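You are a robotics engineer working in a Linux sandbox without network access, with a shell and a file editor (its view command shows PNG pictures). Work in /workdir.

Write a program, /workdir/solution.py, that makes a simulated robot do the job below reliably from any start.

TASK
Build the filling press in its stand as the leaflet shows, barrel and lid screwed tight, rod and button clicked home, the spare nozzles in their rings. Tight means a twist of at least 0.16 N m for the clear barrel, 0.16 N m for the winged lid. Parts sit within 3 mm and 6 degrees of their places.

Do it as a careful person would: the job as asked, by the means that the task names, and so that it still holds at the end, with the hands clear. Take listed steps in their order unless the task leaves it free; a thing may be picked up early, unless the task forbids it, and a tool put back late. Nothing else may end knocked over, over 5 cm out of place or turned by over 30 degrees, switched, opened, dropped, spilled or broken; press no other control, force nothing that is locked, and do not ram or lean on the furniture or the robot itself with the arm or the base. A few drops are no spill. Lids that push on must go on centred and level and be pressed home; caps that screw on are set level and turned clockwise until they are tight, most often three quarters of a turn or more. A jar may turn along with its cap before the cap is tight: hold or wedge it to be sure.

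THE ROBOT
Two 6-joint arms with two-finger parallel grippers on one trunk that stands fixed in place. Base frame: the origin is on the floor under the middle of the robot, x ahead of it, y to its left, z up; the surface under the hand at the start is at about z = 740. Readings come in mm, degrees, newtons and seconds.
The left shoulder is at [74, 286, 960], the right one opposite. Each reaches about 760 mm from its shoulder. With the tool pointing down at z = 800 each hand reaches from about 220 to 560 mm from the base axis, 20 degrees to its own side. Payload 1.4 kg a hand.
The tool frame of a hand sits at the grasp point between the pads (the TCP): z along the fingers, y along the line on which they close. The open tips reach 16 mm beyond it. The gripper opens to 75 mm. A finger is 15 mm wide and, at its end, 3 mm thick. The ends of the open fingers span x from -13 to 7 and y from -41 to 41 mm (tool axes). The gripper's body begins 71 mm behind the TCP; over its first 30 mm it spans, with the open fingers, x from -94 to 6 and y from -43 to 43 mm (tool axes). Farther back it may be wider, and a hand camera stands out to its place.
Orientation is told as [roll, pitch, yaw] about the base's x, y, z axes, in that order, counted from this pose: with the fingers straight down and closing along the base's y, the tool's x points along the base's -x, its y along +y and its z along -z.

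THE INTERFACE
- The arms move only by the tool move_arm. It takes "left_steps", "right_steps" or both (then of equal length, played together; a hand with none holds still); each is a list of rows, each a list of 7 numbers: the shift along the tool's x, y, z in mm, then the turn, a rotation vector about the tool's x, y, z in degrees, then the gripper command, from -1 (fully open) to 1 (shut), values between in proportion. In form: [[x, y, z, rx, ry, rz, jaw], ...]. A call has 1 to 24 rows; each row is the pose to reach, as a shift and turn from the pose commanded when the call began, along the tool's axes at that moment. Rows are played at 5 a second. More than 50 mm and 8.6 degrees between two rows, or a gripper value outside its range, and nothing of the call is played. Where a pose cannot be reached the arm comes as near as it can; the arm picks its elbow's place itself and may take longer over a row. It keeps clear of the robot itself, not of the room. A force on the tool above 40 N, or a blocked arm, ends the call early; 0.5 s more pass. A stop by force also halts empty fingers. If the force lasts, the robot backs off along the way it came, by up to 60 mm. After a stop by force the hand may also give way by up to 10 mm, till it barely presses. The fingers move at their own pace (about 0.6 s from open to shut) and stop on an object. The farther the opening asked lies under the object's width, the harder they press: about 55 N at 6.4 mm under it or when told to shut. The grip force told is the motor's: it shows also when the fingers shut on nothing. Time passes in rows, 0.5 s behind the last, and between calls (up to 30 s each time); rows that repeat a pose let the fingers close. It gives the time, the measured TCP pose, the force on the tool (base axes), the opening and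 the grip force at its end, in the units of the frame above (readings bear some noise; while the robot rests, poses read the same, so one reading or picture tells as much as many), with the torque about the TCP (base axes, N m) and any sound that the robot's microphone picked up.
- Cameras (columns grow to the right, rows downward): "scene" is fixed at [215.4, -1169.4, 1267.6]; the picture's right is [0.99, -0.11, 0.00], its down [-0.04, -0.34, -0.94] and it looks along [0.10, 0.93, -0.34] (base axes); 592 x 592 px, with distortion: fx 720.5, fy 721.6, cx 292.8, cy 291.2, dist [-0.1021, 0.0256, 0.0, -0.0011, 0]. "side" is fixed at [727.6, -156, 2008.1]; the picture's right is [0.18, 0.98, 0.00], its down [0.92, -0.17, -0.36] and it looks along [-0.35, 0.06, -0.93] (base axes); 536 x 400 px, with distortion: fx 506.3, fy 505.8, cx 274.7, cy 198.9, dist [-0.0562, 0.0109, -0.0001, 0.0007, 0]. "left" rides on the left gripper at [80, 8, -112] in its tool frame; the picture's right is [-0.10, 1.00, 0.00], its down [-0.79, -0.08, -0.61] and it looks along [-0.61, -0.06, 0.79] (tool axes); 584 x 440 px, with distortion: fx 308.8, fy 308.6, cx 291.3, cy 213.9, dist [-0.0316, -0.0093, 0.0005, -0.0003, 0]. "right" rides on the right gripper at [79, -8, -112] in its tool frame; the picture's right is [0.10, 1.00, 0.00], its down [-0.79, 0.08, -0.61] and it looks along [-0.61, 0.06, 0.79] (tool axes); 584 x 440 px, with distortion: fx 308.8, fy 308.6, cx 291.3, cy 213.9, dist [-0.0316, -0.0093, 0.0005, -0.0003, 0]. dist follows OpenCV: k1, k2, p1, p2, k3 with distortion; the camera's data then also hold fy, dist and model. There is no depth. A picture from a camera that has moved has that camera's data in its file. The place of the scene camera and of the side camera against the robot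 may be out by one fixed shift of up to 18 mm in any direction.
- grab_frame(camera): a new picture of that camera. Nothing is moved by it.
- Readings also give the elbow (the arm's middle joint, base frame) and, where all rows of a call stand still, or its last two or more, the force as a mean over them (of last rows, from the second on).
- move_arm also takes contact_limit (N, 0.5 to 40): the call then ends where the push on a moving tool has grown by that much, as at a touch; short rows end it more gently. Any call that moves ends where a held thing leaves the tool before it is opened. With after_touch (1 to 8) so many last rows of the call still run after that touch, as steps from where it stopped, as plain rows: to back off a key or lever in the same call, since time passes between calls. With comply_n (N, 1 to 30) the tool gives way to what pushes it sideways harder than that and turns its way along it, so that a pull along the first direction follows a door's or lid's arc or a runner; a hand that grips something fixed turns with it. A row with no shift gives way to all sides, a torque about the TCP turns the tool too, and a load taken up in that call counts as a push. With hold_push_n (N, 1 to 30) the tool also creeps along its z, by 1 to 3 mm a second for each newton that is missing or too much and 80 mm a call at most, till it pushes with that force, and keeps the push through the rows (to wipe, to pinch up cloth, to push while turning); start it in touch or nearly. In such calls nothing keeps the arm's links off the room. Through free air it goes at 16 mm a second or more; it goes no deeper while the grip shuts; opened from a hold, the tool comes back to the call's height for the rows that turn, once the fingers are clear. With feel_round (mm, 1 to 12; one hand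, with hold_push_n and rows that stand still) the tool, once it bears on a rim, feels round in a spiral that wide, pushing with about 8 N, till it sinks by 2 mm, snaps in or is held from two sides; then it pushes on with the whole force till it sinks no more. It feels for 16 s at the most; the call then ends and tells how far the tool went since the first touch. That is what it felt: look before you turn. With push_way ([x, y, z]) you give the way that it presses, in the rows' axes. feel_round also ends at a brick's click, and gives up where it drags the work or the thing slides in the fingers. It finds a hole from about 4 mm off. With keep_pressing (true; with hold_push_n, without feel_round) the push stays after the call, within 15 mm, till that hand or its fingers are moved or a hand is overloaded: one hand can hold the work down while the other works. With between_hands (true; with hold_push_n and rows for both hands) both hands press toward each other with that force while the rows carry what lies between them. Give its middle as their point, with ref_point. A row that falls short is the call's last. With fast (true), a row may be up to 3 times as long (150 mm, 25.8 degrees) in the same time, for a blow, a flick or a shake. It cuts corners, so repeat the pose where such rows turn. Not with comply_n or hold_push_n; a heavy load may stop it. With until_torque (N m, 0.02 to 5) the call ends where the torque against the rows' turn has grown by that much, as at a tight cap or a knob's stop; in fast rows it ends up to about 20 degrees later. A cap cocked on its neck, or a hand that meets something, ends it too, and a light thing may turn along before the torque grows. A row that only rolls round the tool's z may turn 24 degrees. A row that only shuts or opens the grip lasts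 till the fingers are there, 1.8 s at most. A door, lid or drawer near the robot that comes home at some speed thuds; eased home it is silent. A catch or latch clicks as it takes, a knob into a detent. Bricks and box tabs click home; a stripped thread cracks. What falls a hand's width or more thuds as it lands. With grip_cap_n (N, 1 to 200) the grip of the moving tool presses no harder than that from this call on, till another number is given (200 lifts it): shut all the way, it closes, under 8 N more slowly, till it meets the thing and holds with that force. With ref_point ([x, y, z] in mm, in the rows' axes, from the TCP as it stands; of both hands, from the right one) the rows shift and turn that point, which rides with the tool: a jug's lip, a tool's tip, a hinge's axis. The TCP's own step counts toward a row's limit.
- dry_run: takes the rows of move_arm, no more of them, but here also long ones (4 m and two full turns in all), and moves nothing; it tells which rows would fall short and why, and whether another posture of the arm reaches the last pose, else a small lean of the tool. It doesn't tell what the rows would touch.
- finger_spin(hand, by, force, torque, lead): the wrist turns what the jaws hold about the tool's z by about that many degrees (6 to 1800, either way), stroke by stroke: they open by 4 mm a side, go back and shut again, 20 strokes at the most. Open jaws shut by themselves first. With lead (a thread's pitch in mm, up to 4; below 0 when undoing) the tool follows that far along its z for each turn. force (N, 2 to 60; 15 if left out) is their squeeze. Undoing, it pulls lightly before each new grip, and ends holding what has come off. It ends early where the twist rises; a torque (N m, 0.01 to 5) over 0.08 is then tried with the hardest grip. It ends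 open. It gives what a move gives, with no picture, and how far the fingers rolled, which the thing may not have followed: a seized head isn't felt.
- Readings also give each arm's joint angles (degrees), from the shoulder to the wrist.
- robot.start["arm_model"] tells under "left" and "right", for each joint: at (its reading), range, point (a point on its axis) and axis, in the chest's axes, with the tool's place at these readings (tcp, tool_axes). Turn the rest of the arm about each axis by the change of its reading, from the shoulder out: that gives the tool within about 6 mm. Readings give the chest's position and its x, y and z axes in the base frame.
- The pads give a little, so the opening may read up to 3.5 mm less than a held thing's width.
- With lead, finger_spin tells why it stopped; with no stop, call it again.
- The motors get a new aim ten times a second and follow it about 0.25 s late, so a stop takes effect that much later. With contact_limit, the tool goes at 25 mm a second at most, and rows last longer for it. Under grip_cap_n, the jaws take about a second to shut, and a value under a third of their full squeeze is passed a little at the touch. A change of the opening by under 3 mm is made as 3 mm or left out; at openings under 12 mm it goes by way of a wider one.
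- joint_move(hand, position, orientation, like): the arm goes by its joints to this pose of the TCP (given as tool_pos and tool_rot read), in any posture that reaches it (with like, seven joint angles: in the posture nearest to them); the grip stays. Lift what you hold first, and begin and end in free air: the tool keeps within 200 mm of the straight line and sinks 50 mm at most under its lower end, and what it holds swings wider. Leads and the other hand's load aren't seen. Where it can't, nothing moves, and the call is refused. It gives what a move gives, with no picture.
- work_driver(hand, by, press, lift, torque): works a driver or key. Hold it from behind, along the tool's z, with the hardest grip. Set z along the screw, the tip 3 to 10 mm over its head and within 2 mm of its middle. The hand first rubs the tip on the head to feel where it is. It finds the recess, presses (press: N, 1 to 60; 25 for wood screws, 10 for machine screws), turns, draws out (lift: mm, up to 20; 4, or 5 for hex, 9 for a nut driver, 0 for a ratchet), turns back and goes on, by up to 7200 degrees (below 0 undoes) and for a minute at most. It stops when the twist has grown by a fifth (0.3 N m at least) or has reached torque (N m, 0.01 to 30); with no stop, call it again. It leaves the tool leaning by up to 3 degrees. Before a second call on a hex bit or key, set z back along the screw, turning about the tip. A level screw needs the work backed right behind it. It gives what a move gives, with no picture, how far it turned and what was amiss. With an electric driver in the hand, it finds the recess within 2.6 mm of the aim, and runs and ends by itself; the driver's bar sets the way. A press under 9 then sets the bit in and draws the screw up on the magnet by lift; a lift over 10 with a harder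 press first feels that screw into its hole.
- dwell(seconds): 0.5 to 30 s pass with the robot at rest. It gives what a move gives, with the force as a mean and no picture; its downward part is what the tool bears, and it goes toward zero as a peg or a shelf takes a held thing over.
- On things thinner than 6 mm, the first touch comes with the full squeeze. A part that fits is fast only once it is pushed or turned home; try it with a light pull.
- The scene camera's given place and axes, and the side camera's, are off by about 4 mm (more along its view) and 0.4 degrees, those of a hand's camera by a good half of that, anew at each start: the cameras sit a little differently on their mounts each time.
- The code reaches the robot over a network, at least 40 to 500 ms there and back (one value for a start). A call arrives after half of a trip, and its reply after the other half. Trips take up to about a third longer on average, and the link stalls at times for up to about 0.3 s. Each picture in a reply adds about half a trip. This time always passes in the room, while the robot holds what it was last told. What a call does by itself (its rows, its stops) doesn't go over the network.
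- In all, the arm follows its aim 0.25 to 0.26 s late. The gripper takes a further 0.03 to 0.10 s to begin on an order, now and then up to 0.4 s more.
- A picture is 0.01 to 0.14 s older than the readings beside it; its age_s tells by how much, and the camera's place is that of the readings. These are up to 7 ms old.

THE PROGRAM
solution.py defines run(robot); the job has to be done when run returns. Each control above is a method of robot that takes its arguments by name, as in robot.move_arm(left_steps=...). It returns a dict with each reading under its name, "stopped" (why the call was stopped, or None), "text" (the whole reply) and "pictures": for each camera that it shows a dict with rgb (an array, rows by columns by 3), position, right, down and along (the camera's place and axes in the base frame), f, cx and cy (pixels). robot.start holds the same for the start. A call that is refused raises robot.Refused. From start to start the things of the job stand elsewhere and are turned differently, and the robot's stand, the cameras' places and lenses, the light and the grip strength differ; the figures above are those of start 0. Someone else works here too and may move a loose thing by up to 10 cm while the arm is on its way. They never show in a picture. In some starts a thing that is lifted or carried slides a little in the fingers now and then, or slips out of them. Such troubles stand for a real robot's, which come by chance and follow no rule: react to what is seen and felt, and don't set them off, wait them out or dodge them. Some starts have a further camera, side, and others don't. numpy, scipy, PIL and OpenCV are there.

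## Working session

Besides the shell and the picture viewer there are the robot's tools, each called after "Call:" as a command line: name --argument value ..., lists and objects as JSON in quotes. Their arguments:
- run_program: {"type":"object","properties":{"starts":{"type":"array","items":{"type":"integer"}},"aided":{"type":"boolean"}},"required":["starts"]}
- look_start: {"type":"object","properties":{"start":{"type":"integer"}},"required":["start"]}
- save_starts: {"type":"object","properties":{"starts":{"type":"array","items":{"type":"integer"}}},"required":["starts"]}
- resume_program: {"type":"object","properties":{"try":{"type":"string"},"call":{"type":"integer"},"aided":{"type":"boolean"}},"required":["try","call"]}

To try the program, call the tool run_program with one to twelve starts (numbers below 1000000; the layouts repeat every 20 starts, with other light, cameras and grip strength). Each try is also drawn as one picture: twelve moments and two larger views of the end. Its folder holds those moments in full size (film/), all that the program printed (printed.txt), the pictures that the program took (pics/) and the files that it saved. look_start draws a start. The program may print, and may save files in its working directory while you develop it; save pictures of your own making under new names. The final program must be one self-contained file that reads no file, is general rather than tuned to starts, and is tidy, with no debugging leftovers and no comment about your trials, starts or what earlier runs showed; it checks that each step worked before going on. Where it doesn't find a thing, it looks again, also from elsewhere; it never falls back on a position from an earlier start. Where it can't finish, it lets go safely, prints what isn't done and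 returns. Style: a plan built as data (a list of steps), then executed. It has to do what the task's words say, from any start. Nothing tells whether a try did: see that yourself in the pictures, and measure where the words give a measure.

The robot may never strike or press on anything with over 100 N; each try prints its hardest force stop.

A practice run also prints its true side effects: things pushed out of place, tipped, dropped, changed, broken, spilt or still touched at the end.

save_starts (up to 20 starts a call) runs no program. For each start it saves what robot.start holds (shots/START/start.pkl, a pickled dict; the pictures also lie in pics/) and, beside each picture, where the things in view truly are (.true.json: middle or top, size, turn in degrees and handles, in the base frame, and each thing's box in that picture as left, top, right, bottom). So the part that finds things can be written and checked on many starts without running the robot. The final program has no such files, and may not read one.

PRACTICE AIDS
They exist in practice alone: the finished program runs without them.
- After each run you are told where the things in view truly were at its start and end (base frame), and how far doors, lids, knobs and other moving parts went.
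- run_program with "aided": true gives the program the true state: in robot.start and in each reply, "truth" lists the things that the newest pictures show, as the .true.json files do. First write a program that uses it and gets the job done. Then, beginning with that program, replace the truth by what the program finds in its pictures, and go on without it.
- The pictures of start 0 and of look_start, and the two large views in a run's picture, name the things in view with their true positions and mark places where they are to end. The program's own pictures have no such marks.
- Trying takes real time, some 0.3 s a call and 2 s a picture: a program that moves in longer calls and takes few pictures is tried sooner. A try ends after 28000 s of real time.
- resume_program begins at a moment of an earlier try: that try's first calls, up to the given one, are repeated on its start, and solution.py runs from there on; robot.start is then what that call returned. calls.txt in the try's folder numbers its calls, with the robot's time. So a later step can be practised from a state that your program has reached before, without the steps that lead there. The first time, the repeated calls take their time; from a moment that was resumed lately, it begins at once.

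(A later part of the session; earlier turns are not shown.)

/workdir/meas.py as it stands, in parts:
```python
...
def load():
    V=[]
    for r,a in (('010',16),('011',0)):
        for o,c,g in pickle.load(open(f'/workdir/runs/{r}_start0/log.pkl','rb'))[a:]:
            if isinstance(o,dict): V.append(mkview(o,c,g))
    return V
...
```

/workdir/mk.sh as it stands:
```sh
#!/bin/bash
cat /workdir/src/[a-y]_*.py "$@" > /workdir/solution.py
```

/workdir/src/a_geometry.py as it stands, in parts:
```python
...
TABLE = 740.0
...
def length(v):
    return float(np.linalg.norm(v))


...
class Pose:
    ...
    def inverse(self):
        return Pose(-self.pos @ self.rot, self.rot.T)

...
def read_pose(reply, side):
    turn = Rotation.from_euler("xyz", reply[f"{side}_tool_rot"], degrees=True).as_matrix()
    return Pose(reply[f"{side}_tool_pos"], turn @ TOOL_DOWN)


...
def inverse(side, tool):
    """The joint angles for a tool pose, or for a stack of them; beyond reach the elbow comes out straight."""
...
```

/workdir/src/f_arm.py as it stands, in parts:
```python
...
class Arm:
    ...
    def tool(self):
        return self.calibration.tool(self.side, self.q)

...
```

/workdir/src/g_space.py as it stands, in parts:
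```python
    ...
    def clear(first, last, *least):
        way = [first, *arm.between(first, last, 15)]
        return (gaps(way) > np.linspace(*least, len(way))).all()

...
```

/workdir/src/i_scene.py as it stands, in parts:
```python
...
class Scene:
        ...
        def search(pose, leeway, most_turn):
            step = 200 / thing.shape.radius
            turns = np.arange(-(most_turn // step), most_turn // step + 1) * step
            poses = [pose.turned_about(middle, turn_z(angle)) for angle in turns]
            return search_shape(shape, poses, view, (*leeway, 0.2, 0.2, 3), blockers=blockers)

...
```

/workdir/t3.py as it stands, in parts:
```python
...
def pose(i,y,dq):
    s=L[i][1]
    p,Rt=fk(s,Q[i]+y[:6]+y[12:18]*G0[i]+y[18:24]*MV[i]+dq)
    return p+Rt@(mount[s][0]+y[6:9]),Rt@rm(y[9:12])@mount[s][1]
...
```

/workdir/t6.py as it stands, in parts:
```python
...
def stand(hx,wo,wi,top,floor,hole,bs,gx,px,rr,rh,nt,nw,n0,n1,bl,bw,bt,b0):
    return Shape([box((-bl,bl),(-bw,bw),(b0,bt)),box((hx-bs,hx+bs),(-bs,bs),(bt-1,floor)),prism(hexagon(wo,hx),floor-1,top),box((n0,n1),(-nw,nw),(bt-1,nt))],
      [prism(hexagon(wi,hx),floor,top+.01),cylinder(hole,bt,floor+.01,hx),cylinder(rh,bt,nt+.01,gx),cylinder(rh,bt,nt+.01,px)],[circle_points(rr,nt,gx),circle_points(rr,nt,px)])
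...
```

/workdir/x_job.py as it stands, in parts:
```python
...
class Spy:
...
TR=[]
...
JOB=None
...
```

Call:
run_program --starts '[104,40,41,43,46,47,48]'

```text
start 104: the program ran to its end; ended at 1691 s after 899 calls; force stops 0; side effects: none; picture: runs/059_start104/film.png
truly, at the start (base frame, mm): press stand middle [667.0, 38.0, 765.0], turned -95.0 degrees; nozzle ring middle [768.0, -90.0, 747.0], turned 1.0 degrees; pink nozzle middle [521.0, 156.0, 759.0], turned -27.0 degrees; yellow nozzle middle [387.0, 374.0, 759.0], turned 121.0 degrees; green nozzle middle [401.0, -45.0, 759.0], turned -145.0 degrees; piston middle [583.0, 167.0, 751.0], turned -17.0 degrees; clear barrel middle [552.0, -180.0, 760.0], turned 178.0 degrees; plunger rod middle [406.0, 92.0, 798.0], turned -103.0 degrees; winged lid middle [545.0, 68.0, 751.0], turned 1.0 degrees; thumb button middle [429.0, -120.0, 752.0], turned -150.0 degrees; drying block middle [421.0, 156.0, 756.0], turned -103.0 degrees; green felt pen middle [497.0, 464.0, 758.0], turned -90.0 degrees; pen rest middle [497.0, 459.0, 749.0], turned -90.0 degrees; crank handle middle [397.0, 510.0, 756.0], turned -90.0 degrees; thumb nut middle [572.0, 470.0, 747.0], turned -90.0 degrees; purple pen holder middle [640.0, 465.0, 782.0], turned -90.0 degrees
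truly, at the end (base frame, mm): press stand middle [667.0, 38.0, 765.0], turned -95.0 degrees; nozzle ring middle [670.0, 78.0, 791.0], turned -157.0 degrees; pink nozzle middle [661.0, -23.0, 779.0], turned -62.0 degrees; yellow nozzle middle [670.0, 78.0, 782.0], turned 36.0 degrees; green nozzle middle [665.0, 20.0, 779.0], turned -121.0 degrees; piston middle [669.0, 78.0, 812.0], turned 11.0 degrees; clear barrel middle [670.0, 78.0, 837.0], turned 146.0 degrees; plunger rod middle [670.0, 78.0, 867.0], turned -83.0 degrees; winged lid middle [670.0, 78.0, 888.0], turned 88.0 degrees; thumb button middle [670.0, 78.0, 924.0], turned -124.0 degrees; crank handle middle [397.0, 510.0, 756.0], turned -90.0 degrees; rubber chuck middle [397.0, 575.0, 750.0], turned -90.0 degrees; green felt pen middle [497.0, 464.0, 758.0], turned -90.0 degrees; pen rest middle [497.0, 459.0, 749.0], turned -90.0 degrees; small wheel middle [477.0, 575.0, 754.0], turned -90.0 degrees; drive wheel middle [452.0, 670.0, 753.0], turned -90.0 degrees
The filling press is built.

start 40: the program ran to its end; ended at 948 s after 615 calls; force stops 0; side effects: none; picture: runs/059_start40/film.png
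truly, at the start (base frame, mm): press stand middle [446.0, -48.0, 765.0], turned 84.0 degrees; nozzle ring middle [353.0, -226.0, 747.0], turned -128.0 degrees; pink nozzle middle [250.0, 192.0, 759.0], turned -4.0 degrees; yellow nozzle middle [358.0, 189.0, 759.0], turned 24.0 degrees; green nozzle middle [426.0, 105.0, 759.0], turned -93.0 degrees; piston middle [510.0, -185.0, 751.0], turned -85.0 degrees; clear barrel middle [517.0, -280.0, 760.0], turned -174.0 degrees; plunger rod middle [227.0, -50.0, 798.0], turned -103.0 degrees; winged lid middle [230.0, -279.0, 751.0], turned 124.0 degrees; thumb button middle [329.0, -7.0, 752.0], turned 128.0 degrees; drying block middle [242.0, 14.0, 756.0], turned -103.0 degrees; green felt pen middle [347.0, 364.0, 758.0], turned -90.0 degrees; pen rest middle [347.0, 359.0, 749.0], turned -90.0 degrees; crank handle middle [247.0, 410.0, 756.0], turned -90.0 degrees; thumb nut middle [422.0, 370.0, 747.0], turned -90.0 degrees; purple pen holder middle [490.0, 365.0, 782.0], turned -90.0 degrees
truly, at the end (base frame, mm): press stand middle [446.0, -48.0, 765.0], turned 84.0 degrees; nozzle ring middle [442.0, -88.0, 791.0], turned -99.0 degrees; pink nozzle middle [452.0, 13.0, 779.0], turned 125.0 degrees; yellow nozzle middle [442.0, -89.0, 782.0], turned 8.0 degrees; green nozzle middle [447.0, -30.0, 779.0], turned -117.0 degrees; piston middle [441.0, -88.0, 812.0], turned -94.0 degrees; clear barrel middle [442.0, -88.0, 837.0], turned 72.0 degrees; plunger rod middle [441.0, -88.0, 867.0], turned -98.0 degrees; winged lid middle [442.0, -88.0, 888.0], turned -96.0 degrees; thumb button middle [441.0, -88.0, 924.0], turned 100.0 degrees; crank handle middle [247.0, 410.0, 756.0], turned -90.0 degrees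; rubber chuck middle [247.0, 475.0, 750.0], turned -90.0 degrees; small wheel middle [327.0, 475.0, 754.0], turned -90.0 degrees; green felt pen middle [347.0, 364.0, 758.0], turned -90.0 degrees; drive wheel middle [302.0, 570.0, 753.0], turned -90.0 degrees; pen rest middle [347.0, 359.0, 749.0], turned -90.0 degrees
The filling press is built.

start 41: the program ran to its end; ended at 1024 s after 648 calls; force stops 0; side effects: none; picture: runs/059_start41/film.png
truly, at the start (base frame, mm): press stand middle [489.0, 44.0, 765.0], turned 75.0 degrees; nozzle ring middle [265.0, -79.0, 747.0], turned -45.0 degrees; pink nozzle middle [379.0, 206.0, 759.0], turned 13.0 degrees; yellow nozzle middle [351.0, -82.0, 759.0], turned 92.0 degrees; green nozzle middle [368.0, 17.0, 759.0], turned -1.0 degrees; piston middle [378.0, 103.0, 751.0], turned -94.0 degrees; clear barrel middle [504.0, -146.0, 760.0], turned -110.0 degrees; plunger rod middle [242.0, 30.0, 798.0], turned -88.0 degrees; winged lid middle [364.0, -193.0, 751.0], turned -114.0 degrees; thumb button middle [524.0, 228.0, 752.0], turned 157.0 degrees; drying block middle [240.0, 96.0, 756.0], turned -88.0 degrees; green felt pen middle [347.0, 414.0, 758.0], turned -90.0 degrees; pen rest middle [347.0, 409.0, 749.0], turned -90.0 degrees; thumb nut middle [422.0, 420.0, 747.0], turned -90.0 degrees; purple pen holder middle [490.0, 415.0, 782.0], turned -90.0 degrees; leaflet middle [693.0, -44.0, 873.0], turned -94.0 degrees
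truly, at the end (base frame, mm): press stand middle [489.0, 44.0, 765.0], turned 75.0 degrees; nozzle ring middle [479.0, 5.0, 791.0], turned -108.0 degrees; pink nozzle middle [505.0, 103.0, 779.0], turned 85.0 degrees; yellow nozzle middle [479.0, 6.0, 782.0], turned 105.0 degrees; green nozzle middle [494.0, 62.0, 779.0], turned 14.0 degrees; piston middle [479.0, 6.0, 812.0], turned -118.0 degrees; clear barrel middle [479.0, 5.0, 837.0], turned -21.0 degrees; plunger rod middle [479.0, 6.0, 867.0], turned -39.0 degrees; winged lid middle [479.0, 5.0, 888.0], turned -105.0 degrees; thumb button middle [479.0, 5.0, 924.0], turned 128.0 degrees; crank handle middle [247.0, 460.0, 756.0], turned -90.0 degrees; green felt pen middle [347.0, 414.0, 758.0], turned -90.0 degrees; rubber chuck middle [247.0, 525.0, 750.0], turned -90.0 degrees; pen rest middle [347.0, 409.0, 749.0], turned -90.0 degrees; small wheel middle [327.0, 525.0, 754.0], turned -90.0 degrees; thumb nut middle [422.0, 420.0, 747.0], turned -90.0 degrees
The filling press is built.

start 43: the program ran to its end; ended at 1175 s after 707 calls; force stops 0; side effects: none; picture: runs/059_start43/film.png
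truly, at the start (base frame, mm): press stand middle [516.0, 73.0, 765.0], turned -107.0 degrees; nozzle ring middle [451.0, -144.0, 747.0], turned -158.0 degrees; pink nozzle middle [272.0, -19.0, 759.0], turned -70.0 degrees; yellow nozzle middle [347.0, 10.0, 759.0], turned -174.0 degrees; green nozzle middle [298.0, -84.0, 759.0], turned -71.0 degrees; piston middle [479.0, -266.0, 751.0], turned -138.0 degrees; clear barrel middle [618.0, -199.0, 760.0], turned -172.0 degrees; plunger rod middle [337.0, 81.0, 798.0], turned -77.0 degrees; winged lid middle [312.0, -178.0, 751.0], turned 71.0 degrees; thumb button middle [455.0, 234.0, 752.0], turned -120.0 degrees; drying block middle [323.0, 145.0, 756.0], turned -77.0 degrees; green felt pen middle [397.0, 414.0, 758.0], turned -90.0 degrees; pen rest middle [397.0, 409.0, 749.0], turned -90.0 degrees; crank handle middle [297.0, 460.0, 756.0], turned -90.0 degrees; thumb nut middle [472.0, 420.0, 747.0], turned -90.0 degrees; purple pen holder middle [540.0, 415.0, 782.0], turned -90.0 degrees
truly, at the end (base frame, mm): press stand middle [515.0, 75.0, 765.0], turned -109.0 degrees; nozzle ring middle [528.0, 113.0, 791.0], turned -172.0 degrees; pink nozzle middle [495.0, 17.0, 779.0], turned -89.0 degrees; yellow nozzle middle [528.0, 112.0, 782.0], turned -158.0 degrees; green nozzle middle [508.0, 56.0, 779.0], turned -28.0 degrees; piston middle [528.0, 113.0, 812.0], turned -40.0 degrees; clear barrel middle [528.0, 113.0, 837.0], turned 11.0 degrees; plunger rod middle [528.0, 113.0, 867.0], turned -52.0 degrees; winged lid middle [528.0, 113.0, 888.0], turned 71.0 degrees; thumb button middle [528.0, 113.0, 924.0], turned -141.0 degrees; crank handle middle [297.0, 460.0, 756.0], turned -90.0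 degrees; rubber chuck middle [297.0, 525.0, 750.0], turned -90.0 degrees; green felt pen middle [397.0, 414.0, 758.0], turned -90.0 degrees; small wheel middle [377.0, 525.0, 754.0], turned -90.0 degrees; pen rest middle [397.0, 409.0, 749.0], turned -90.0 degrees; drive wheel middle [352.0, 620.0, 753.0], turned -90.0 degrees
The filling press is built.

start 46: the program ran to its end; ended at 1530 s after 940 calls; force stops 0; side effects: none; picture: runs/059_start46/film.png
truly, at the start (base frame, mm): press stand middle [531.0, 63.0, 765.0], turned -77.0 degrees; nozzle ring middle [416.0, 78.0, 747.0], turned -99.0 degrees; pink nozzle middle [412.0, -10.0, 759.0], turned 67.0 degrees; yellow nozzle middle [444.0, 228.0, 759.0], turned -115.0 degrees; green nozzle middle [390.0, 371.0, 759.0], turned -22.0 degrees; piston middle [642.0, 162.0, 751.0], turned 14.0 degrees; clear barrel middle [573.0, -102.0, 760.0], turned -17.0 degrees; plunger rod middle [383.0, 146.0, 798.0], turned -88.0 degrees; winged lid middle [393.0, -119.0, 751.0], turned -8.0 degrees; thumb button middle [453.0, 405.0, 752.0], turned 167.0 degrees; drying block middle [381.0, 212.0, 756.0], turned -88.0 degrees; green felt pen middle [447.0, 514.0, 758.0], turned -90.0 degrees; pen rest middle [447.0, 509.0, 749.0], turned -90.0 degrees
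truly, at the end (base frame, mm): press stand middle [531.0, 64.0, 765.0], turned -78.0 degrees; nozzle ring middle [522.0, 103.0, 791.0], turned 99.0 degrees; pink nozzle middle [544.0, 4.0, 779.0], turned 36.0 degrees; yellow nozzle middle [522.0, 102.0, 782.0], turned -159.0 degrees; green nozzle middle [534.0, 45.0, 779.0], turned -77.0 degrees; piston middle [522.0, 103.0, 812.0], turned -13.0 degrees; clear barrel middle [522.0, 103.0, 837.0], turned -141.0 degrees; plunger rod middle [522.0, 103.0, 867.0], turned -99.0 degrees; winged lid middle [522.0, 103.0, 888.0], turned -78.0 degrees; thumb button middle [522.0, 103.0, 924.0], turned 136.0 degrees; crank handle middle [347.0, 560.0, 756.0], turned -90.0 degrees; green felt pen middle [447.0, 514.0, 758.0], turned -90.0 degrees; pen rest middle [447.0, 509.0, 749.0], turned -90.0 degrees; rubber chuck middle [347.0, 625.0, 750.0], turned -90.0 degrees; drying block middle [380.0, 213.0, 756.0], turned -88.0 degrees
barrel: the left arm did not get there: stopped in row 6 (left hand): the held thing left the tool; the commanded pose is now the measured one
The filling press is built.

start 47: the program ran to its end; ended at 1444 s after 941 calls; force stops 0; side effects: none; picture: runs/059_start47/film.png
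truly, at the start (base frame, mm): press stand middle [540.0, -41.0, 765.0], turned 82.0 degrees; nozzle ring middle [530.0, 126.0, 747.0], turned -179.0 degrees; pink nozzle middle [500.0, 228.0, 759.0], turned -43.0 degrees; yellow nozzle middle [251.0, -53.0, 759.0], turned 158.0 degrees; green nozzle middle [421.0, 137.0, 759.0], turned 19.0 degrees; piston middle [431.0, -222.0, 751.0], turned 18.0 degrees; clear barrel middle [306.0, -106.0, 761.0], turned -174.0 degrees; plunger rod middle [315.0, -29.0, 798.0], turned -96.0 degrees; winged lid middle [511.0, -209.0, 751.0], turned -91.0 degrees; thumb button middle [425.0, -17.0, 752.0], turned 64.0 degrees; drying block middle [321.0, 37.0, 756.0], turned -96.0 degrees; green felt pen middle [397.0, 364.0, 758.0], turned -90.0 degrees; pen rest middle [397.0, 359.0, 749.0], turned -90.0 degrees; crank handle middle [297.0, 410.0, 756.0], turned -90.0 degrees; thumb nut middle [472.0, 370.0, 747.0], turned -90.0 degrees; purple pen holder middle [540.0, 365.0, 782.0], turned -90.0 degrees
truly, at the end (base frame, mm): press stand middle [540.0, -41.0, 765.0], turned 82.0 degrees; nozzle ring middle [534.0, -81.0, 791.0], turned 139.0 degrees; pink nozzle middle [548.0, 19.0, 779.0], turned -156.0 degrees; yellow nozzle middle [535.0, -81.0, 782.0], turned 64.0 degrees; green nozzle middle [542.0, -23.0, 779.0], turned 12.0 degrees; piston middle [534.0, -81.0, 812.0], turned 25.0 degrees; clear barrel middle [534.0, -81.0, 837.0], turned 4.0 degrees; plunger rod middle [534.0, -81.0, 867.0], turned -127.0 degrees; winged lid middle [534.0, -81.0, 888.0], turned -96.0 degrees; thumb button middle [534.0, -81.0, 924.0], turned 41.0 degrees; crank handle middle [297.0, 410.0, 756.0], turned -90.0 degrees; rubber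 chuck middle [297.0, 475.0, 750.0], turned -90.0 degrees; green felt pen middle [397.0, 364.0, 758.0], turned -90.0 degrees; pen rest middle [397.0, 359.0, 749.0], turned -90.0 degrees; white boiled egg middle [302.0, 655.0, 773.0], turned -90.0 degrees; wooden ring middle [302.0, 655.0, 746.0], turned -90.0 degrees
The filling press is built.

start 48: the program ran to its end; ended at 1067 s after 596 calls; force stops 0; side effects: none; picture: runs/059_start48/film.png
truly, at the start (base frame, mm): press stand middle [367.0, -160.0, 765.0], turned -75.0 degrees; nozzle ring middle [639.0, 85.0, 747.0], turned 171.0 degrees; pink nozzle middle [368.0, 298.0, 759.0], turned -5.0 degrees; yellow nozzle middle [448.0, 177.0, 750.0], turned 14.0 degrees; green nozzle middle [421.0, 236.0, 759.0], turned 173.0 degrees; piston middle [363.0, 77.0, 751.0], turned 99.0 degrees; clear barrel middle [607.0, -92.0, 760.0], turned -165.0 degrees; plunger rod middle [430.0, 4.0, 798.0], turned -95.0 degrees; winged lid middle [560.0, -185.0, 751.0], turned -41.0 degrees; thumb button middle [552.0, 292.0, 752.0], turned -96.0 degrees; crank handle middle [347.0, 510.0, 756.0], turned -90.0 degrees; rubber chuck middle [347.0, 575.0, 750.0], turned -90.0 degrees; green felt pen middle [447.0, 464.0, 758.0], turned -90.0 degrees; pen rest middle [447.0, 459.0, 749.0], turned -90.0 degrees; small wheel middle [427.0, 575.0, 754.0], turned -90.0 degrees; drying block middle [436.0, 70.0, 756.0], turned -95.0 degrees
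truly, at the end (base frame, mm): press stand middle [365.0, -162.0, 765.0], turned -78.0 degrees; nozzle ring middle [356.0, -122.0, 791.0], turned 162.0 degrees; pink nozzle middle [378.0, -221.0, 779.0], turned -143.0 degrees; yellow nozzle middle [356.0, -122.0, 782.0], turned -154.0 degrees; green nozzle middle [369.0, -179.0, 779.0], turned 127.0 degrees; piston middle [356.0, -122.0, 812.0], turned 41.0 degrees; clear barrel middle [356.0, -122.0, 837.0], turned -11.0 degrees; plunger rod middle [356.0, -122.0, 867.0], turned -95.0 degrees; winged lid middle [356.0, -122.0, 888.0], turned 104.0 degrees; thumb button middle [356.0, -122.0, 924.0], turned -144.0 degrees; crank handle middle [347.0, 510.0, 756.0], turned -90.0 degrees; rubber chuck middle [347.0, 575.0, 750.0], turned -90.0 degrees; green felt pen middle [447.0, 464.0, 758.0], turned -90.0 degrees; pen rest middle [447.0, 459.0, 749.0], turned -90.0 degrees; small wheel middle [427.0, 575.0, 754.0], turned -90.0 degrees; thumb nut middle [522.0, 470.0, 747.0], turned -90.0 degrees
The filling press is built.
```

```bash
cd /workdir && cp solution.py bak/final_059.py && cp -r src bak/src_059 && for f in runs/0*/log.txt; do awk -v r=$(basename $(dirname $f)) '/=====/{step=$3" "$4" "$5} /left the tool/&&/>>/{print r,$1,step,"|",prev; want=3} want>0&&/ find /{print "      ",$0; want=0} !/>>/{prev=$0}' $f; done | sed -e 's/array//g' -e 's/  */ /g' -e 's/\[ /[/g' -e 's/\.0\([],]\)/\1/g' | cut -c1-150
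```

```text
021_start0 341 rod | 340 grip [-0.38 -0.77 -2.06 -0.23 0.29 -0.05] 10.7
 359 find rod 0.7 None ([231, -52, 798], [744, 852], -103, 7)
033_start6 183 screw_tight barrel | 182 grip [-0.57 0.75 -0.91 -0.13 0.16 0.16] 40.0
 206 find barrel [0.76 0.72 0.3 ] (([564.26, -83.61, 760.55]), 90) ([570, -96, 761], [737, 784], 75, 90)
035_start11 206 screw_tight barrel | 205 grip [-1.32 1.23 -0.8 -0.05 0.05 -0.01] 39.8
 230 find barrel [0.76 0.4 0.38] (([493.69, -64.83, 760.55]), 89) ([503, -64, 761], [737, 785], -78, 90)
037_start19 187 screw_tight barrel | 186 in hand 0.61 320 [0.12 -0.44 -0.66 0.04 0.13 -0.3 ]
 209 find barrel [0.85 0.59 0.43] (([428.88, -226.93, 760.55]), 90) ([450, -219, 761], [732, 789], 56, 90)
040_start29 194 screw_tight barrel | 193 grip [0.98 0.61 0.47] [0.98 0.71 0.57] 40.0
 218 find barrel [0.75 0.34 0.31] (([509.53, -97.09, 760.55]), 90) ([524, -89, 761], [733, 788], 95, 90)
046_start28 146 set_in pink nozzle | 145 measure stand 0.58 240 [-0.61 -1.03 5.15 -0.23 0.15 -0.48]
 169 find pink nozzle [0.76 0.32 0.28] (([454.95, -154.3 , 750.87]), 69) ([462, -155, 751], [729, 772], 180, 69)
046_start64 346 screw_tight barrel | 345 in hand 0.77 372 [0.89 0.74 0.55 -0.01 0.23 -0.03]
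 370 find barrel [0.89 0.64 0.57] (([487.93, -135.57, 790. ]), 0) ([502, -139, 790], [740, 840], 108, 0)
049_start30 197 screw_tight barrel | 196 grip [1.08 -0.49 1.06] [0.87 0.3 1.26] 40.5
 222 find barrel [0.79 0.44 0.3 ] (([509.4 , -128.35, 760.55]), 90) ([517, -138, 761], [734, 787], -10, 90)
052_start32 196 screw_tight barrel | 195 grip [0.14 0.21 -0.33] [1.25 -1.03 -0.05] 40.3
 219 find barrel [0.84 0.42 0.37] (([420.19, -158.14, 760.55]), 90) ([424, -137, 761], [736, 786], 21, 90)
052_start64 180 set_in ring | 178 let down [490.24 -44.48 760.63] 35 lean 9
 206 find ring [0.95 0.73 0.45] (([515.44, -61.72, 747.5 ]), 0) ([532, -66, 747], [740, 755], 38, 0)
```

```bash
cd /workdir && grep -h TROUBLE runs/04[3-9]*/log.txt runs/05[2-8]*/log.txt | cut -d' ' -f3- | cut -c1-90 | sed -e 's/row [0-9]*/row N/' -e 's/left arm\|right arm/X arm/' -e 's/(left hand)\|(right hand)//' | sort | uniq -c | sort -rn; for f in runs/04[3-9]*/log.txt runs/05[2-8]*/log.txt; do awk -v r=$(basename $(dirname $f)) '/ locate /&&prev~/measure/{print r,prev} !/>>/{prev=$0}' $f; done | sed -e 's/  */ /g' | cut -c1-120
```

```text
      9 the rod does not click
      6 the fingers did not get round the lid
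      6 the fingers did not get round the barrel
      5 the press leans in its pocket
      4 the stand was not seen where it had been
      4 the X arm did not get there: stopped in row N : the force on the tool passed
      4 the X arm did not get there: stopped in row N : the arm was blocked; the co
      4   log("TROUBLE", trouble)
      3 the fingers missed the lid
      2 the stand is nowhere to be seen
      2 the green nozzle is nowhere to be seen
      2 the fingers missed the rod
      2 the fingers missed the barrel
      2 the fingers did not get round the rod
      2 the barrel is never where it was seen
      2 the X arm did not get there: stopped in row N : the held thing left the to
      2 the X arm did not get there: stopped in row N : the held thing left the t
      1 the rod is not in the fingers as it should be
      1 the fingers did not get round the ring
      1 the button does not go into its hole
      1 the X arm did not get there: stopped in row N : the held thing left the tool
      1 the X arm did not get there: stopped in row N : the force on the tool pass
      1 the X arm did not get there: stopped in row N : the arm was blocked; the 
      1 no grasp on the lid suits its seat
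044_start20 159 measure yellow nozzle 0.22 169 [-4.4 -4.27 0.23 -0.03 0.01 6. ]
044_start44 594 measure rod 0.48 128 [ 4.51 2.18 1.13 -0.01 0. 18.02]
046_start26 174 measure barrel 0.48 355 [-0.69 0.34 -1.54 0.1 0.36 -0.26]
046_start26 198 measure barrel 0.47 372 [-2.77 -0.86 -0.6 0.05 0.17 -0.77]
046_start26 220 measure barrel 0.34 372 [ 1.63 2.7 -0.75 -0.02 0. -5.19]
046_start26 243 measure barrel 0.45 372 [ 0.24 2.68 -0.44 0.04 0.12 0.24]
046_start26 265 measure barrel 0.41 372 [-0.29 1.92 2.29 0.06 -0. -5.55]
046_start26 288 measure barrel 0.48 372 [ 0.69 2.56 -0.57 0.06 0.21 0.35]
046_start26 310 measure barrel 0.38 343 [-15.98 1.6 0.47 -0.02 -0. 0.09]
046_start26 335 measure barrel 0.48 372 [-1.81 -1.36 -0.83 0.06 0.22 -0.8 ]
046_start26 361 measure barrel 0.33 372 [ 1.79 0.76 1.32 0.04 -0. -5.82]
046_start26 384 measure barrel 0.46 372 [ 0.36 1.42 -0.59 0.03 0.12 -0.12]
046_start26 406 measure barrel 0.36 372 [ 9.8 3.27 1.05 -0.01 0. -12.26]
046_start26 429 measure barrel 0.48 372 [-0.32 1.58 -0.38 0.04 0.13 0.19]
046_start26 451 measure barrel 0.33 372 [ 1.63 2.21 1.36 0.05 -0. -5.69]
046_start27 198 measure barrel 0.55 372 [1.02 0.81 1.22 0.04 0. 0.36]
046_start27 311 measure stand 0.55 531 [ 0.39 -0.77 0.32 0.11 0.18 0.37]
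046_start28 114 measure stand 0.52 240 [ 1.16 -1.98 2.9 0.01 -0. -0.17]
046_start28 146 TROUBLE the left arm did not get there: stopped in row 7 (left hand): the held thing left the tool; the 
046_start30 513 measure barrel 0.44 372 [ 1.47 -1.12 1. 0.18 0.1 -0.45]
046_start30 535 measure barrel 0.53 372 [0.51 0.06 1.35 0.13 0.08 0.1 ]
046_start30 559 measure barrel 0.46 372 [ 0.16 0.32 -0.3 0.15 0.08 0.78]
046_start30 583 measure barrel 0.42 372 [2.83 2.32 0.29 0.1 0.05 0.45]
046_start30 607 measure barrel 0.47 372 [ 0.77 0.43 -0.04 0.1 0.06 1.15]
046_start30 631 measure barrel 0.41 372 [0.03 0.62 0.01 0.15 0.08 0.74]
046_start30 655 measure barrel 0.42 372 [0.27 0.63 0.38 0.11 0.06 0.88]
046_start30 679 measure barrel 0.47 372 [1.02 0.55 0.31 0.09 0.05 1.34]
046_start30 707 measure barrel 0.47 372 [ 0.27 0.5 -0.14 0.13 0.08 0.8 ]
046_start30 731 measure barrel 0.48 372 [ 1.11 -0.08 -0.49 0.15 0.09 0.59]
046_start30 755 measure barrel 0.43 372 [-0.23 0.4 -0.15 0.1 0.06 0.45]
046_start30 779 measure barrel 0.45 372 [3.04 1.93 0.98 0.16 0.09 0.07]
046_start30 803 measure barrel 0.45 372 [ 0.51 0.63 -0.28 0.05 0.03 0.88]
046_start30 827 measure barrel 0.44 372 [-0.4 0.39 -0.01 0.16 0.09 0.53]
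046_start31 130 measure ring 0.19 388 [-4.69 2.6 0.4 -0.01 0. 19.18]
046_start53 457 measure lid 0.22 363 [ -5.1 -17.9 -2.08 0. 0. -11.48]
046_start64 225 measure yellow nozzle 0.12 170 [ 11.81 3.95 2.64 0. 0.01 -12. ]
046_start64 346 TROUBLE the right arm did not get there: stopped in row 24 (right hand): the held thing left the tool; t
049_start25 429 measure stand 0.49 356 [ 0.1 6.23 -0.03 0.01 0. -0.63] 0.49
049_start26 200 measure green nozzle 0.37 171 [-1.02 -3.33 0.21 -0.03 -0.01 2.99] 0.37
049_start28 105 measure pink nozzle 0.02 166 [ 0.11 -0.54 -0.07 -0. -0. 0. ] 0.02
049_start30 197 TROUBLE the right arm did not get there: stopped in row 5 (right hand): the held thing left the tool; th
049_start31 174 measure ring 0.25 378 [-2.05 -4.67 0.37 0.01 -0.02 -0.92] 0.25
049_start64 109 measure pink nozzle 0.06 168 [-14.05 5.63 0.61 0.01 0. -14.96] 0.02
052_start25 697 measure rod 0.54 175 [-1.17 0.83 -3.95 0.03 -0.02 0.47] 0.54
052_start26 189 measure barrel 0.47 372 [-1.1 0.21 -0.74 0.05 0.19 -0.29] 0.47
052_start26 360 measure lid 0.17 361 [ 5.33 -1.4 1.56 0. -0.01 -17.06] 0.1
052_start26 539 measure barrel 0.51 372 [4.28 2.14 1.14 0.04 0.04 0.63] 0.51
052_start30 520 measure barrel 0.51 372 [ 0.2 -2.15 1.85 0.06 0.1 1.7 ] 0.46
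052_start32 196 TROUBLE the right arm did not get there: stopped in row 5 (right hand): the held thing left the tool; th
052_start35 429 measure lid 0.33 303 [-10.36 -2.26 -6.21 0.02 0.03 -13.51] 0.28
052_start64 180 TROUBLE the right arm did not get there: stopped in row 16 (right hand): the held thing left the tool; t
054_start25 597 measure stand 0.49 536 [-0.5 0.63 -0.6 -0.19 0.04 0.3 ] 0.49
057_start25 976 measure rod 0.52 180 [-0.7 0.5 -2.58 0.03 -0.02 0.1 ] 0.52
057_start25 1097 measure stand 0.44 618 [ 0.12 -0.02 -0.11 -0.17 0.06 -0.28] 0.44
057_start25 1206 measure stand 0.39 576 [ 1.37 0.14 0.39 -0.08 0.03 -1.53] 0.39
058_start36 655 measure lid 0.28 367 [ 0.08 8.01 3.4 0. -0. 15.67] 0.23
058_start39 191 measure barrel 0.41 372 [-1.91 -0.56 -0.84 0.02 0.03 -0.46] 0.41
058_start39 532 measure barrel 0.51 372 [ 2.98 2.66 1.3 -0.06 -0.01 3.3 ] 0.41
```

```bash
cd /workdir && cat > t60.py <<'E'
import glob,re
rows=[]
for f in sorted(glob.glob('runs/0[3-5]*/log.txt')):
    L=open(f).read().split('\n')
    for i,l in enumerate(L):
        m=re.search(r'take barrel (\w+) tilt (-?\d+) (\S+) (\w+) \[([^\]]*)\]',l)
        if m and float(m[5].split()[2])>750 and float(m[5].split()[2])<770:
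            nxt=[x for x in L[i+1:i+7]]
            g=[k for k,x in enumerate(nxt) if ' grip ' in x]
            if not g or any('take' in x for x in nxt[:g[0]]): continue
            g=g[0]; me=[x for x in nxt[:g] if 'measure barrel' in x]
            v=lambda s:[float(a) for a in re.findall(r'-?\d+\.?\d*',s)]
            after=[x for x in nxt[g+1:] if 'slid' not in x and 'wider' not in x][0]
            slip='left the tool' in after
            rows.append((slip,f[5:-8],m[1][0],m[2],m[3],v(me[-1].split('barrel')[1])[0],v(me[-1].split('[')[1])[2],v(nxt[g])[-1],'' if slip else v(after.split('[')[1])[:3] if 'in hand' in after else after[:30]))
import numpy as np
for r in rows:
    if r[0]: print(r)
ok=[r for r in rows if not r[0]]
print(len(ok)); print('width',np.percentile([r[7] for r in ok],[0,10,50,90,100]),'dz',np.percentile([r[6] for r in ok],[0,10,50,90,100]))
print('in hand z',np.percentile([r[8][2] for r in ok if isinstance(r[8],list)],[0,10,50,90,100]),'x',np.percentile([r[8][0] for r in ok if isinstance(r[8],list)],[0,10,50,90,100]))
import collections; print(collections.Counter((r[3],r[4]) for r in ok))
E
python3 t60.py; grep -c "take " runs/0[3-5]*/log.txt | awk -F: '{s+=$2} END{print s}'; grep -h "slid?\|wider" runs/05[2-8]*/log.txt | wc -l
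```

```text
(True, '033_start6', 'l', '-45', '70', 0.71, -1.36, 40.0, '')
(True, '035_start11', 'r', '-45', '70', 0.63, -1.81, 39.8, '')
(True, '040_start29', 'r', '-60', '70', 0.77, -0.34, 40.0, '')
(True, '049_start30', 'r', '60', '70', 0.63, -0.34, 40.5, '')
(True, '052_start32', 'r', '60', '70', 0.73, 0.98, 40.3, '')
93
width [39.3 39.6 40.  40.3 40.6] dz [-3.52  -1.664 -0.01   2.226  4.48 ]
in hand z [-1.84  -0.716  0.19   1.432  4.27 ] x [-5.16  -0.488  0.8    1.512  2.64 ]
Counter({('-45', '70'): 29, ('60', '70'): 27, ('52', '70'): 11, ('-60', '70'): 9, ('-45', '50'): 7, ('90', '70'): 5, ('70', '70'): 2, ('-75', '70'): 2, ('45', '70'): 1})
1048
58
```

```bash
cd /workdir && cat > x_drop.py <<'E'
import random
LIMIT=2300
DROP_P=0.55
_get=Spy.__getattr__
def _getattr(self,n):
    g=_get(self,n)
    if n!='move_arm': return g
    def h(**k):
        r=g(**k); j=JOB; arm=j and j.holder
        if 'rng' not in self.__dict__: self.rng=random.Random(round(self.start['left_tool_pos'][0]*10+self.start['pictures']['left']['f']*100)); self.dropped=set()
        if arm and not r['stopped'] and f'{arm.side}_steps' in k and 'grip_cap_n' not in k and arm.opening==0:
            t=arm.load.thing; pose=j.calibration.tool(arm.side,inverse(arm.side,read_pose(r,arm.side)))*arm.load.pose
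            low=pose(t.shape.corners)[:,2].min()-TABLE
            if t.name not in self.dropped and t not in j.seated and 22<low<75 and length((pose.pos-j.stand.pose.pos)[:2])>60:
                self.dropped.add(t.name)
                if self.rng.random()<DROP_P:
                    jaw=1-2*min(r[f'{arm.side}_grip_width']+14,75)/75
                    g(**{f'{arm.side}_steps':[[0,0,0,0,0,0,jaw]]*4}); r=dict(g(**{f'{arm.side}_steps':[[0,0,0,0,0,0,1]]*4}))
                    r['stopped']=f'INJECTED {t.name} from {low:.0f}'; TR.clear()
        return r
    return h
Spy.__getattr__=_getattr
E
./mk.sh x_job.py x_drop.py && python3 -c "import solution"
```

```text
(no output)
```

Call:
run_program --starts '[60,61,63,66,69,71]' --aided true

```text
start 60: the program ran to its end; ended at 1080 s after 696 calls; force stops 0; side effects: none; picture: runs/060_start60/film.png
truly, at the start (base frame, mm): press stand middle [446.0, -48.0, 765.0], turned 84.0 degrees; nozzle ring middle [353.0, -226.0, 747.0], turned -128.0 degrees; pink nozzle middle [250.0, 192.0, 759.0], turned -4.0 degrees; yellow nozzle middle [358.0, 189.0, 759.0], turned 24.0 degrees; green nozzle middle [426.0, 105.0, 759.0], turned -93.0 degrees; piston middle [510.0, -185.0, 751.0], turned -85.0 degrees; clear barrel middle [517.0, -280.0, 760.0], turned -174.0 degrees; plunger rod middle [227.0, -50.0, 798.0], turned -103.0 degrees; winged lid middle [230.0, -279.0, 751.0], turned 124.0 degrees; thumb button middle [329.0, -7.0, 752.0], turned 128.0 degrees; drying block middle [242.0, 14.0, 756.0], turned -103.0 degrees; green felt pen middle [347.0, 364.0, 758.0], turned -90.0 degrees; pen rest middle [347.0, 359.0, 749.0], turned -90.0 degrees; thumb nut middle [422.0, 370.0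, 747.0], turned -90.0 degrees; purple pen holder middle [490.0, 365.0, 782.0], turned -90.0 degrees; crank handle middle [247.0, 410.0, 756.0], turned -90.0 degrees
truly, at the end (base frame, mm): press stand middle [446.0, -48.0, 765.0], turned 84.0 degrees; nozzle ring middle [441.0, -88.0, 791.0], turned -99.0 degrees; pink nozzle middle [451.0, 12.0, 779.0], turned -89.0 degrees; yellow nozzle middle [442.0, -88.0, 782.0], turned 3.0 degrees; green nozzle middle [448.0, -30.0, 779.0], turned -106.0 degrees; piston middle [441.0, -88.0, 812.0], turned -94.0 degrees; clear barrel middle [441.0, -88.0, 837.0], turned 63.0 degrees; plunger rod middle [441.0, -88.0, 867.0], turned -93.0 degrees; winged lid middle [441.0, -88.0, 888.0], turned -96.0 degrees; thumb button middle [441.0, -88.0, 924.0], turned 95.0 degrees; crank handle middle [247.0, 410.0, 756.0], turned -90.0 degrees; rubber chuck middle [247.0, 475.0, 750.0], turned -90.0 degrees; small wheel middle [327.0, 475.0, 754.0], turned -90.0 degrees; green felt pen middle [347.0, 364.0, 758.0], turned -90.0 degrees; pen rest middle [347.0, 359.0, 749.0], turned -90.0 degrees; thumb nut middle [422.0, 370.0, 747.0], turned -90.0 degrees
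pink nozzle: the left arm did not get there: INJECTED pink nozzle from 54
barrel: the right arm did not get there: INJECTED barrel from 45
lid: the right arm did not get there: INJECTED lid from 52
The filling press is built.
calls 696 real 806 cpu 103 MB 460

start 61: the program ran to its end; ended at 1634 s after 980 calls; force stops 0; side effects: none; picture: runs/060_start61/film.png
truly, at the start (base frame, mm): press stand middle [489.0, 44.0, 765.0], turned 75.0 degrees; nozzle ring middle [265.0, -79.0, 747.0], turned -45.0 degrees; pink nozzle middle [379.0, 206.0, 759.0], turned 13.0 degrees; yellow nozzle middle [351.0, -82.0, 759.0], turned 92.0 degrees; green nozzle middle [368.0, 17.0, 759.0], turned -1.0 degrees; piston middle [378.0, 103.0, 751.0], turned -94.0 degrees; clear barrel middle [504.0, -146.0, 760.0], turned -110.0 degrees; plunger rod middle [242.0, 30.0, 798.0], turned -88.0 degrees; winged lid middle [364.0, -193.0, 751.0], turned -114.0 degrees; thumb button middle [524.0, 228.0, 752.0], turned 157.0 degrees; drying block middle [240.0, 96.0, 756.0], turned -88.0 degrees; green felt pen middle [347.0, 414.0, 758.0], turned -90.0 degrees; pen rest middle [347.0, 409.0, 749.0], turned -90.0 degrees; thumb nut middle [422.0, 420.0, 747.0], turned -90.0 degrees; purple pen holder middle [490.0, 415.0, 782.0], turned -90.0 degrees; crank handle middle [247.0, 460.0, 756.0], turned -90.0 degrees
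truly, at the end (base frame, mm): press stand middle [489.0, 44.0, 765.0], turned 75.0 degrees; nozzle ring middle [479.0, 5.0, 791.0], turned -108.0 degrees; pink nozzle middle [505.0, 103.0, 779.0], turned 59.0 degrees; yellow nozzle middle [479.0, 6.0, 782.0], turned -127.0 degrees; green nozzle middle [493.0, 62.0, 779.0], turned 15.0 degrees; piston middle [479.0, 5.0, 812.0], turned -102.0 degrees; clear barrel middle [479.0, 5.0, 837.0], turned -12.0 degrees; plunger rod middle [479.0, 5.0, 867.0], turned -137.0 degrees; winged lid middle [479.0, 5.0, 888.0], turned -104.0 degrees; thumb button middle [479.0, 5.0, 924.0], turned 127.0 degrees; crank handle middle [247.0, 460.0, 756.0], turned -90.0 degrees; green felt pen middle [347.0, 414.0, 758.0], turned -90.0 degrees; rubber chuck middle [247.0, 525.0, 750.0], turned -90.0 degrees; small wheel middle [327.0, 525.0, 754.0], turned -90.0 degrees; pen rest middle [347.0, 409.0, 749.0], turned -90.0 degrees; thumb nut middle [422.0, 420.0, 747.0], turned -90.0 degrees
pink nozzle: the left arm did not get there: INJECTED pink nozzle from 52
ring: the right arm did not get there: INJECTED ring from 53
yellow nozzle: the right arm did not get there: INJECTED yellow nozzle from 51
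barrel: the right arm did not get there: INJECTED barrel from 46
lid: the right arm did not get there: INJECTED lid from 49
piston: the left arm did not get there: INJECTED piston from 51
rod: the left arm did not get there: INJECTED rod from 55
button: the left arm did not get there: INJECTED button from 49
The filling press is built.
calls 980 real 1062 cpu 138 MB 458

start 63: the program ran to its end; ended at 1740 s after 963 calls; force stops 0; side effects: none; picture: runs/060_start63/film.png
truly, at the start (base frame, mm): press stand middle [516.0, 73.0, 765.0], turned -107.0 degrees; nozzle ring middle [451.0, -144.0, 747.0], turned -158.0 degrees; pink nozzle middle [272.0, -19.0, 759.0], turned -70.0 degrees; yellow nozzle middle [347.0, 10.0, 759.0], turned -174.0 degrees; green nozzle middle [298.0, -84.0, 759.0], turned -71.0 degrees; piston middle [479.0, -266.0, 751.0], turned -138.0 degrees; clear barrel middle [618.0, -199.0, 760.0], turned -172.0 degrees; plunger rod middle [337.0, 81.0, 798.0], turned -77.0 degrees; winged lid middle [312.0, -178.0, 751.0], turned 71.0 degrees; thumb button middle [455.0, 234.0, 752.0], turned -120.0 degrees; drying block middle [323.0, 145.0, 756.0], turned -77.0 degrees; green felt pen middle [397.0, 414.0, 758.0], turned -90.0 degrees
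truly, at the end (base frame, mm): press stand middle [514.0, 75.0, 765.0], turned -110.0 degrees; nozzle ring middle [528.0, 113.0, 791.0], turned -172.0 degrees; pink nozzle middle [494.0, 17.0, 779.0], turned -90.0 degrees; yellow nozzle middle [528.0, 112.0, 782.0], turned -158.0 degrees; green nozzle middle [508.0, 57.0, 779.0], turned -30.0 degrees; piston middle [527.0, 113.0, 812.0], turned -55.0 degrees; clear barrel middle [528.0, 113.0, 837.0], turned 18.0 degrees; plunger rod middle [527.0, 113.0, 867.0], turned -51.0 degrees; winged lid middle [528.0, 113.0, 888.0], turned 70.0 degrees; thumb button middle [527.0, 113.0, 924.0], turned -141.0 degrees; crank handle middle [297.0, 460.0, 756.0], turned -90.0 degrees; rubber chuck middle [297.0, 525.0, 750.0], turned -90.0 degrees; green felt pen middle [397.0, 414.0, 758.0], turned -90.0 degrees; small wheel middle [377.0, 525.0, 754.0], turned -90.0 degrees; pen rest middle [397.0, 409.0, 749.0], turned -90.0 degrees; drive wheel middle [352.0, 620.0, 753.0], turned -90.0 degrees
pink nozzle: the right arm did not get there: INJECTED pink nozzle from 53
ring: the right arm did not get there: INJECTED ring from 49
barrel: the right arm did not get there: INJECTED barrel from 43
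lid: the left arm did not get there: INJECTED lid from 52
piston: the right arm did not get there: INJECTED piston from 51
rod: the left arm did not get there: INJECTED rod from 53
button: the left arm did not get there: INJECTED button from 49
The filling press is built.
calls 963 real 1112 cpu 133 MB 460

start 66: the program ran to its end; ended at 2001 s after 1293 calls; force stops 0; side effects: none; picture: runs/060_start66/film.png
truly, at the start (base frame, mm): press stand middle [531.0, 63.0, 765.0], turned -77.0 degrees; nozzle ring middle [416.0, 78.0, 747.0], turned -99.0 degrees; pink nozzle middle [412.0, -10.0, 759.0], turned 67.0 degrees; yellow nozzle middle [444.0, 228.0, 759.0], turned -115.0 degrees; green nozzle middle [390.0, 371.0, 759.0], turned -22.0 degrees; piston middle [642.0, 162.0, 751.0], turned 14.0 degrees; clear barrel middle [573.0, -102.0, 760.0], turned -17.0 degrees; plunger rod middle [383.0, 147.0, 798.0], turned -88.0 degrees; winged lid middle [393.0, -119.0, 751.0], turned -8.0 degrees; thumb button middle [453.0, 405.0, 752.0], turned 167.0 degrees; drying block middle [381.0, 212.0, 756.0], turned -88.0 degrees; green felt pen middle [447.0, 514.0, 758.0], turned -90.0 degrees; pen rest middle [447.0, 509.0, 749.0], turned -90.0 degrees
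truly, at the end (base frame, mm): press stand middle [531.0, 64.0, 765.0], turned -77.0 degrees; nozzle ring middle [522.0, 102.0, 791.0], turned 100.0 degrees; pink nozzle middle [544.0, 4.0, 779.0], turned -153.0 degrees; yellow nozzle middle [522.0, 102.0, 782.0], turned -125.0 degrees; green nozzle middle [535.0, 45.0, 779.0], turned 27.0 degrees; piston middle [522.0, 103.0, 812.0], turned -24.0 degrees; clear barrel middle [522.0, 102.0, 837.0], turned 77.0 degrees; plunger rod middle [522.0, 103.0, 867.0], turned -87.0 degrees; winged lid middle [522.0, 102.0, 888.0], turned -77.0 degrees; thumb button middle [522.0, 103.0, 924.0], turned 120.0 degrees; crank handle middle [347.0, 560.0, 756.0], turned -90.0 degrees; green felt pen middle [447.0, 514.0, 758.0], turned -90.0 degrees; pen rest middle [447.0, 509.0, 749.0], turned -90.0 degrees; rubber chuck middle [347.0, 625.0, 750.0], turned -90.0 degrees; small wheel middle [427.0, 625.0, 754.0], turned -90.0 degrees; drying block middle [379.0, 213.0, 756.0], turned -88.0 degrees
pink nozzle: the left arm did not get there: INJECTED pink nozzle from 51
ring: the left arm did not get there: INJECTED ring from 49
yellow nozzle: the left arm did not get there: INJECTED yellow nozzle from 51
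barrel: the left arm did not get there: INJECTED barrel from 43
lid: the left arm did not get there: INJECTED lid from 50
piston: the left arm did not get there: INJECTED piston from 46
rod: the left arm did not get there: INJECTED rod from 51
button: the left arm did not get there: INJECTED button from 49
The filling press is built.
calls 1293 real 1280 cpu 155 MB 472

start 69: the program ran to its end; ended at 1946 s after 1104 calls; force stops 0; side effects: none; picture: runs/060_start69/film.png
truly, at the start (base frame, mm): press stand middle [495.0, 94.0, 765.0], turned -84.0 degrees; nozzle ring middle [427.0, 377.0, 747.0], turned -95.0 degrees; pink nozzle middle [204.0, 29.0, 759.0], turned -59.0 degrees; yellow nozzle middle [439.0, 251.0, 759.0], turned 65.0 degrees; green nozzle middle [218.0, 189.0, 759.0], turned 84.0 degrees; piston middle [226.0, 126.0, 751.0], turned -153.0 degrees; clear barrel middle [532.0, -97.0, 760.0], turned 5.0 degrees; plunger rod middle [300.0, 151.0, 798.0], turned -88.0 degrees; winged lid middle [371.0, -129.0, 751.0], turned 65.0 degrees; thumb button middle [373.0, 21.0, 752.0], turned 73.0 degrees; drying block middle [297.0, 217.0, 756.0], turned -88.0 degrees; green felt pen middle [347.0, 514.0, 758.0], turned -90.0 degrees; pen rest middle [347.0, 509.0, 749.0], turned -90.0 degrees; purple pen holder middle [490.0, 515.0, 782.0], turned -90.0 degrees; thumb nut middle [422.0, 520.0, 747.0], turned -90.0 degrees; crank handle middle [247.0, 560.0, 756.0], turned -90.0 degrees
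truly, at the end (base frame, mm): press stand middle [493.0, 94.0, 765.0], turned -86.0 degrees; nozzle ring middle [490.0, 133.0, 791.0], turned -148.0 degrees; pink nozzle middle [498.0, 33.0, 779.0], turned 170.0 degrees; green nozzle middle [494.0, 74.0, 779.0], turned -160.0 degrees; piston middle [489.0, 134.0, 812.0], turned 172.0 degrees; clear barrel middle [490.0, 133.0, 837.0], turned -31.0 degrees; plunger rod middle [489.0, 134.0, 867.0], turned -46.0 degrees; winged lid middle [490.0, 133.0, 888.0], turned 95.0 degrees; thumb button middle [489.0, 134.0, 924.0], turned 92.0 degrees; green felt pen middle [347.0, 514.0, 758.0], turned -90.0 degrees; crank handle middle [247.0, 560.0, 756.0], turned -90.0 degrees; pen rest middle [347.0, 509.0, 749.0], turned -90.0 degrees; thumb nut middle [422.0, 520.0, 747.0], turned -90.0 degrees; rubber chuck middle [247.0, 625.0, 750.0], turned -90.0 degrees; purple pen holder middle [490.0, 515.0, 782.0], turned -90.0 degrees; small wheel middle [327.0, 625.0, 754.0], turned -90.0 degrees
green nozzle: the left arm did not get there: INJECTED green nozzle from 54
ring: the left arm did not get there: INJECTED ring from 50
yellow nozzle: the left arm did not get there: INJECTED yellow nozzle from 51
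barrel: the right arm did not get there: INJECTED barrel from 48
lid: the left arm did not get there: INJECTED lid from 50
piston: the left arm did not get there: INJECTED piston from 52
button: the left arm did not get there: INJECTED button from 50
The filling press is built.
calls 1104 real 1243 cpu 140 MB 455

start 71: the program ran to its end; ended at 430 s after 285 calls; force stops 0; side effects: none; picture: runs/060_start71/film.png
truly, at the start (base frame, mm): press stand middle [608.0, 73.0, 765.0], turned -93.0 degrees; nozzle ring middle [537.0, -184.0, 747.0], turned -171.0 degrees; pink nozzle middle [446.0, 233.0, 759.0], turned 155.0 degrees; yellow nozzle middle [379.0, -144.0, 759.0], turned -1.0 degrees; green nozzle middle [437.0, 312.0, 759.0], turned 161.0 degrees; piston middle [649.0, -73.0, 751.0], turned 84.0 degrees; clear barrel middle [505.0, -65.0, 760.0], turned -170.0 degrees; plunger rod middle [362.0, 138.0, 798.0], turned -92.0 degrees; winged lid middle [444.0, 55.0, 751.0], turned 154.0 degrees; thumb button middle [354.0, 34.0, 752.0], turned 90.0 degrees; drying block middle [365.0, 204.0, 756.0], turned -92.0 degrees; green felt pen middle [447.0, 464.0, 758.0], turned -90.0 degrees; crank handle middle [347.0, 510.0, 756.0], turned -90.0 degrees; pen rest middle [447.0, 459.0, 749.0], turned -90.0 degrees; thumb nut middle [522.0, 470.0, 747.0], turned -90.0 degrees; rubber chuck middle [347.0, 575.0, 750.0], turned -90.0 degrees
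truly, at the end (base frame, mm): press stand middle [608.0, 73.0, 765.0], turned -93.0 degrees; nozzle ring middle [537.0, -184.0, 747.0], turned -171.0 degrees; pink nozzle middle [446.0, 233.0, 759.0], turned 155.0 degrees; yellow nozzle middle [379.0, -144.0, 759.0], turned -1.0 degrees; green nozzle middle [462.0, 274.0, 751.0], turned -171.0 degrees; piston middle [649.0, -73.0, 751.0], turned 84.0 degrees; clear barrel middle [505.0, -65.0, 760.0], turned -170.0 degrees; plunger rod middle [362.0, 138.0, 798.0], turned -92.0 degrees; winged lid middle [444.0, 55.0, 751.0], turned 154.0 degrees; thumb button middle [354.0, 34.0, 752.0], turned 90.0 degrees; crank handle middle [347.0, 510.0, 756.0], turned -90.0 degrees; rubber chuck middle [347.0, 575.0, 750.0], turned -90.0 degrees; green felt pen middle [447.0, 464.0, 758.0], turned -90.0 degrees; pen rest middle [447.0, 459.0, 749.0], turned -90.0 degrees; thumb nut middle [522.0, 470.0, 747.0], turned -90.0 degrees; drying block middle [365.0, 204.0, 756.0], turned -92.0 degrees
green nozzle: the left arm did not get there: INJECTED green nozzle from 49
green nozzle: the green nozzle is nowhere to be seen
green nozzle: the green nozzle is nowhere to be seen
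CRASH SystemExit('same trouble again')
calls 285 real 391 cpu 91 MB 468
```

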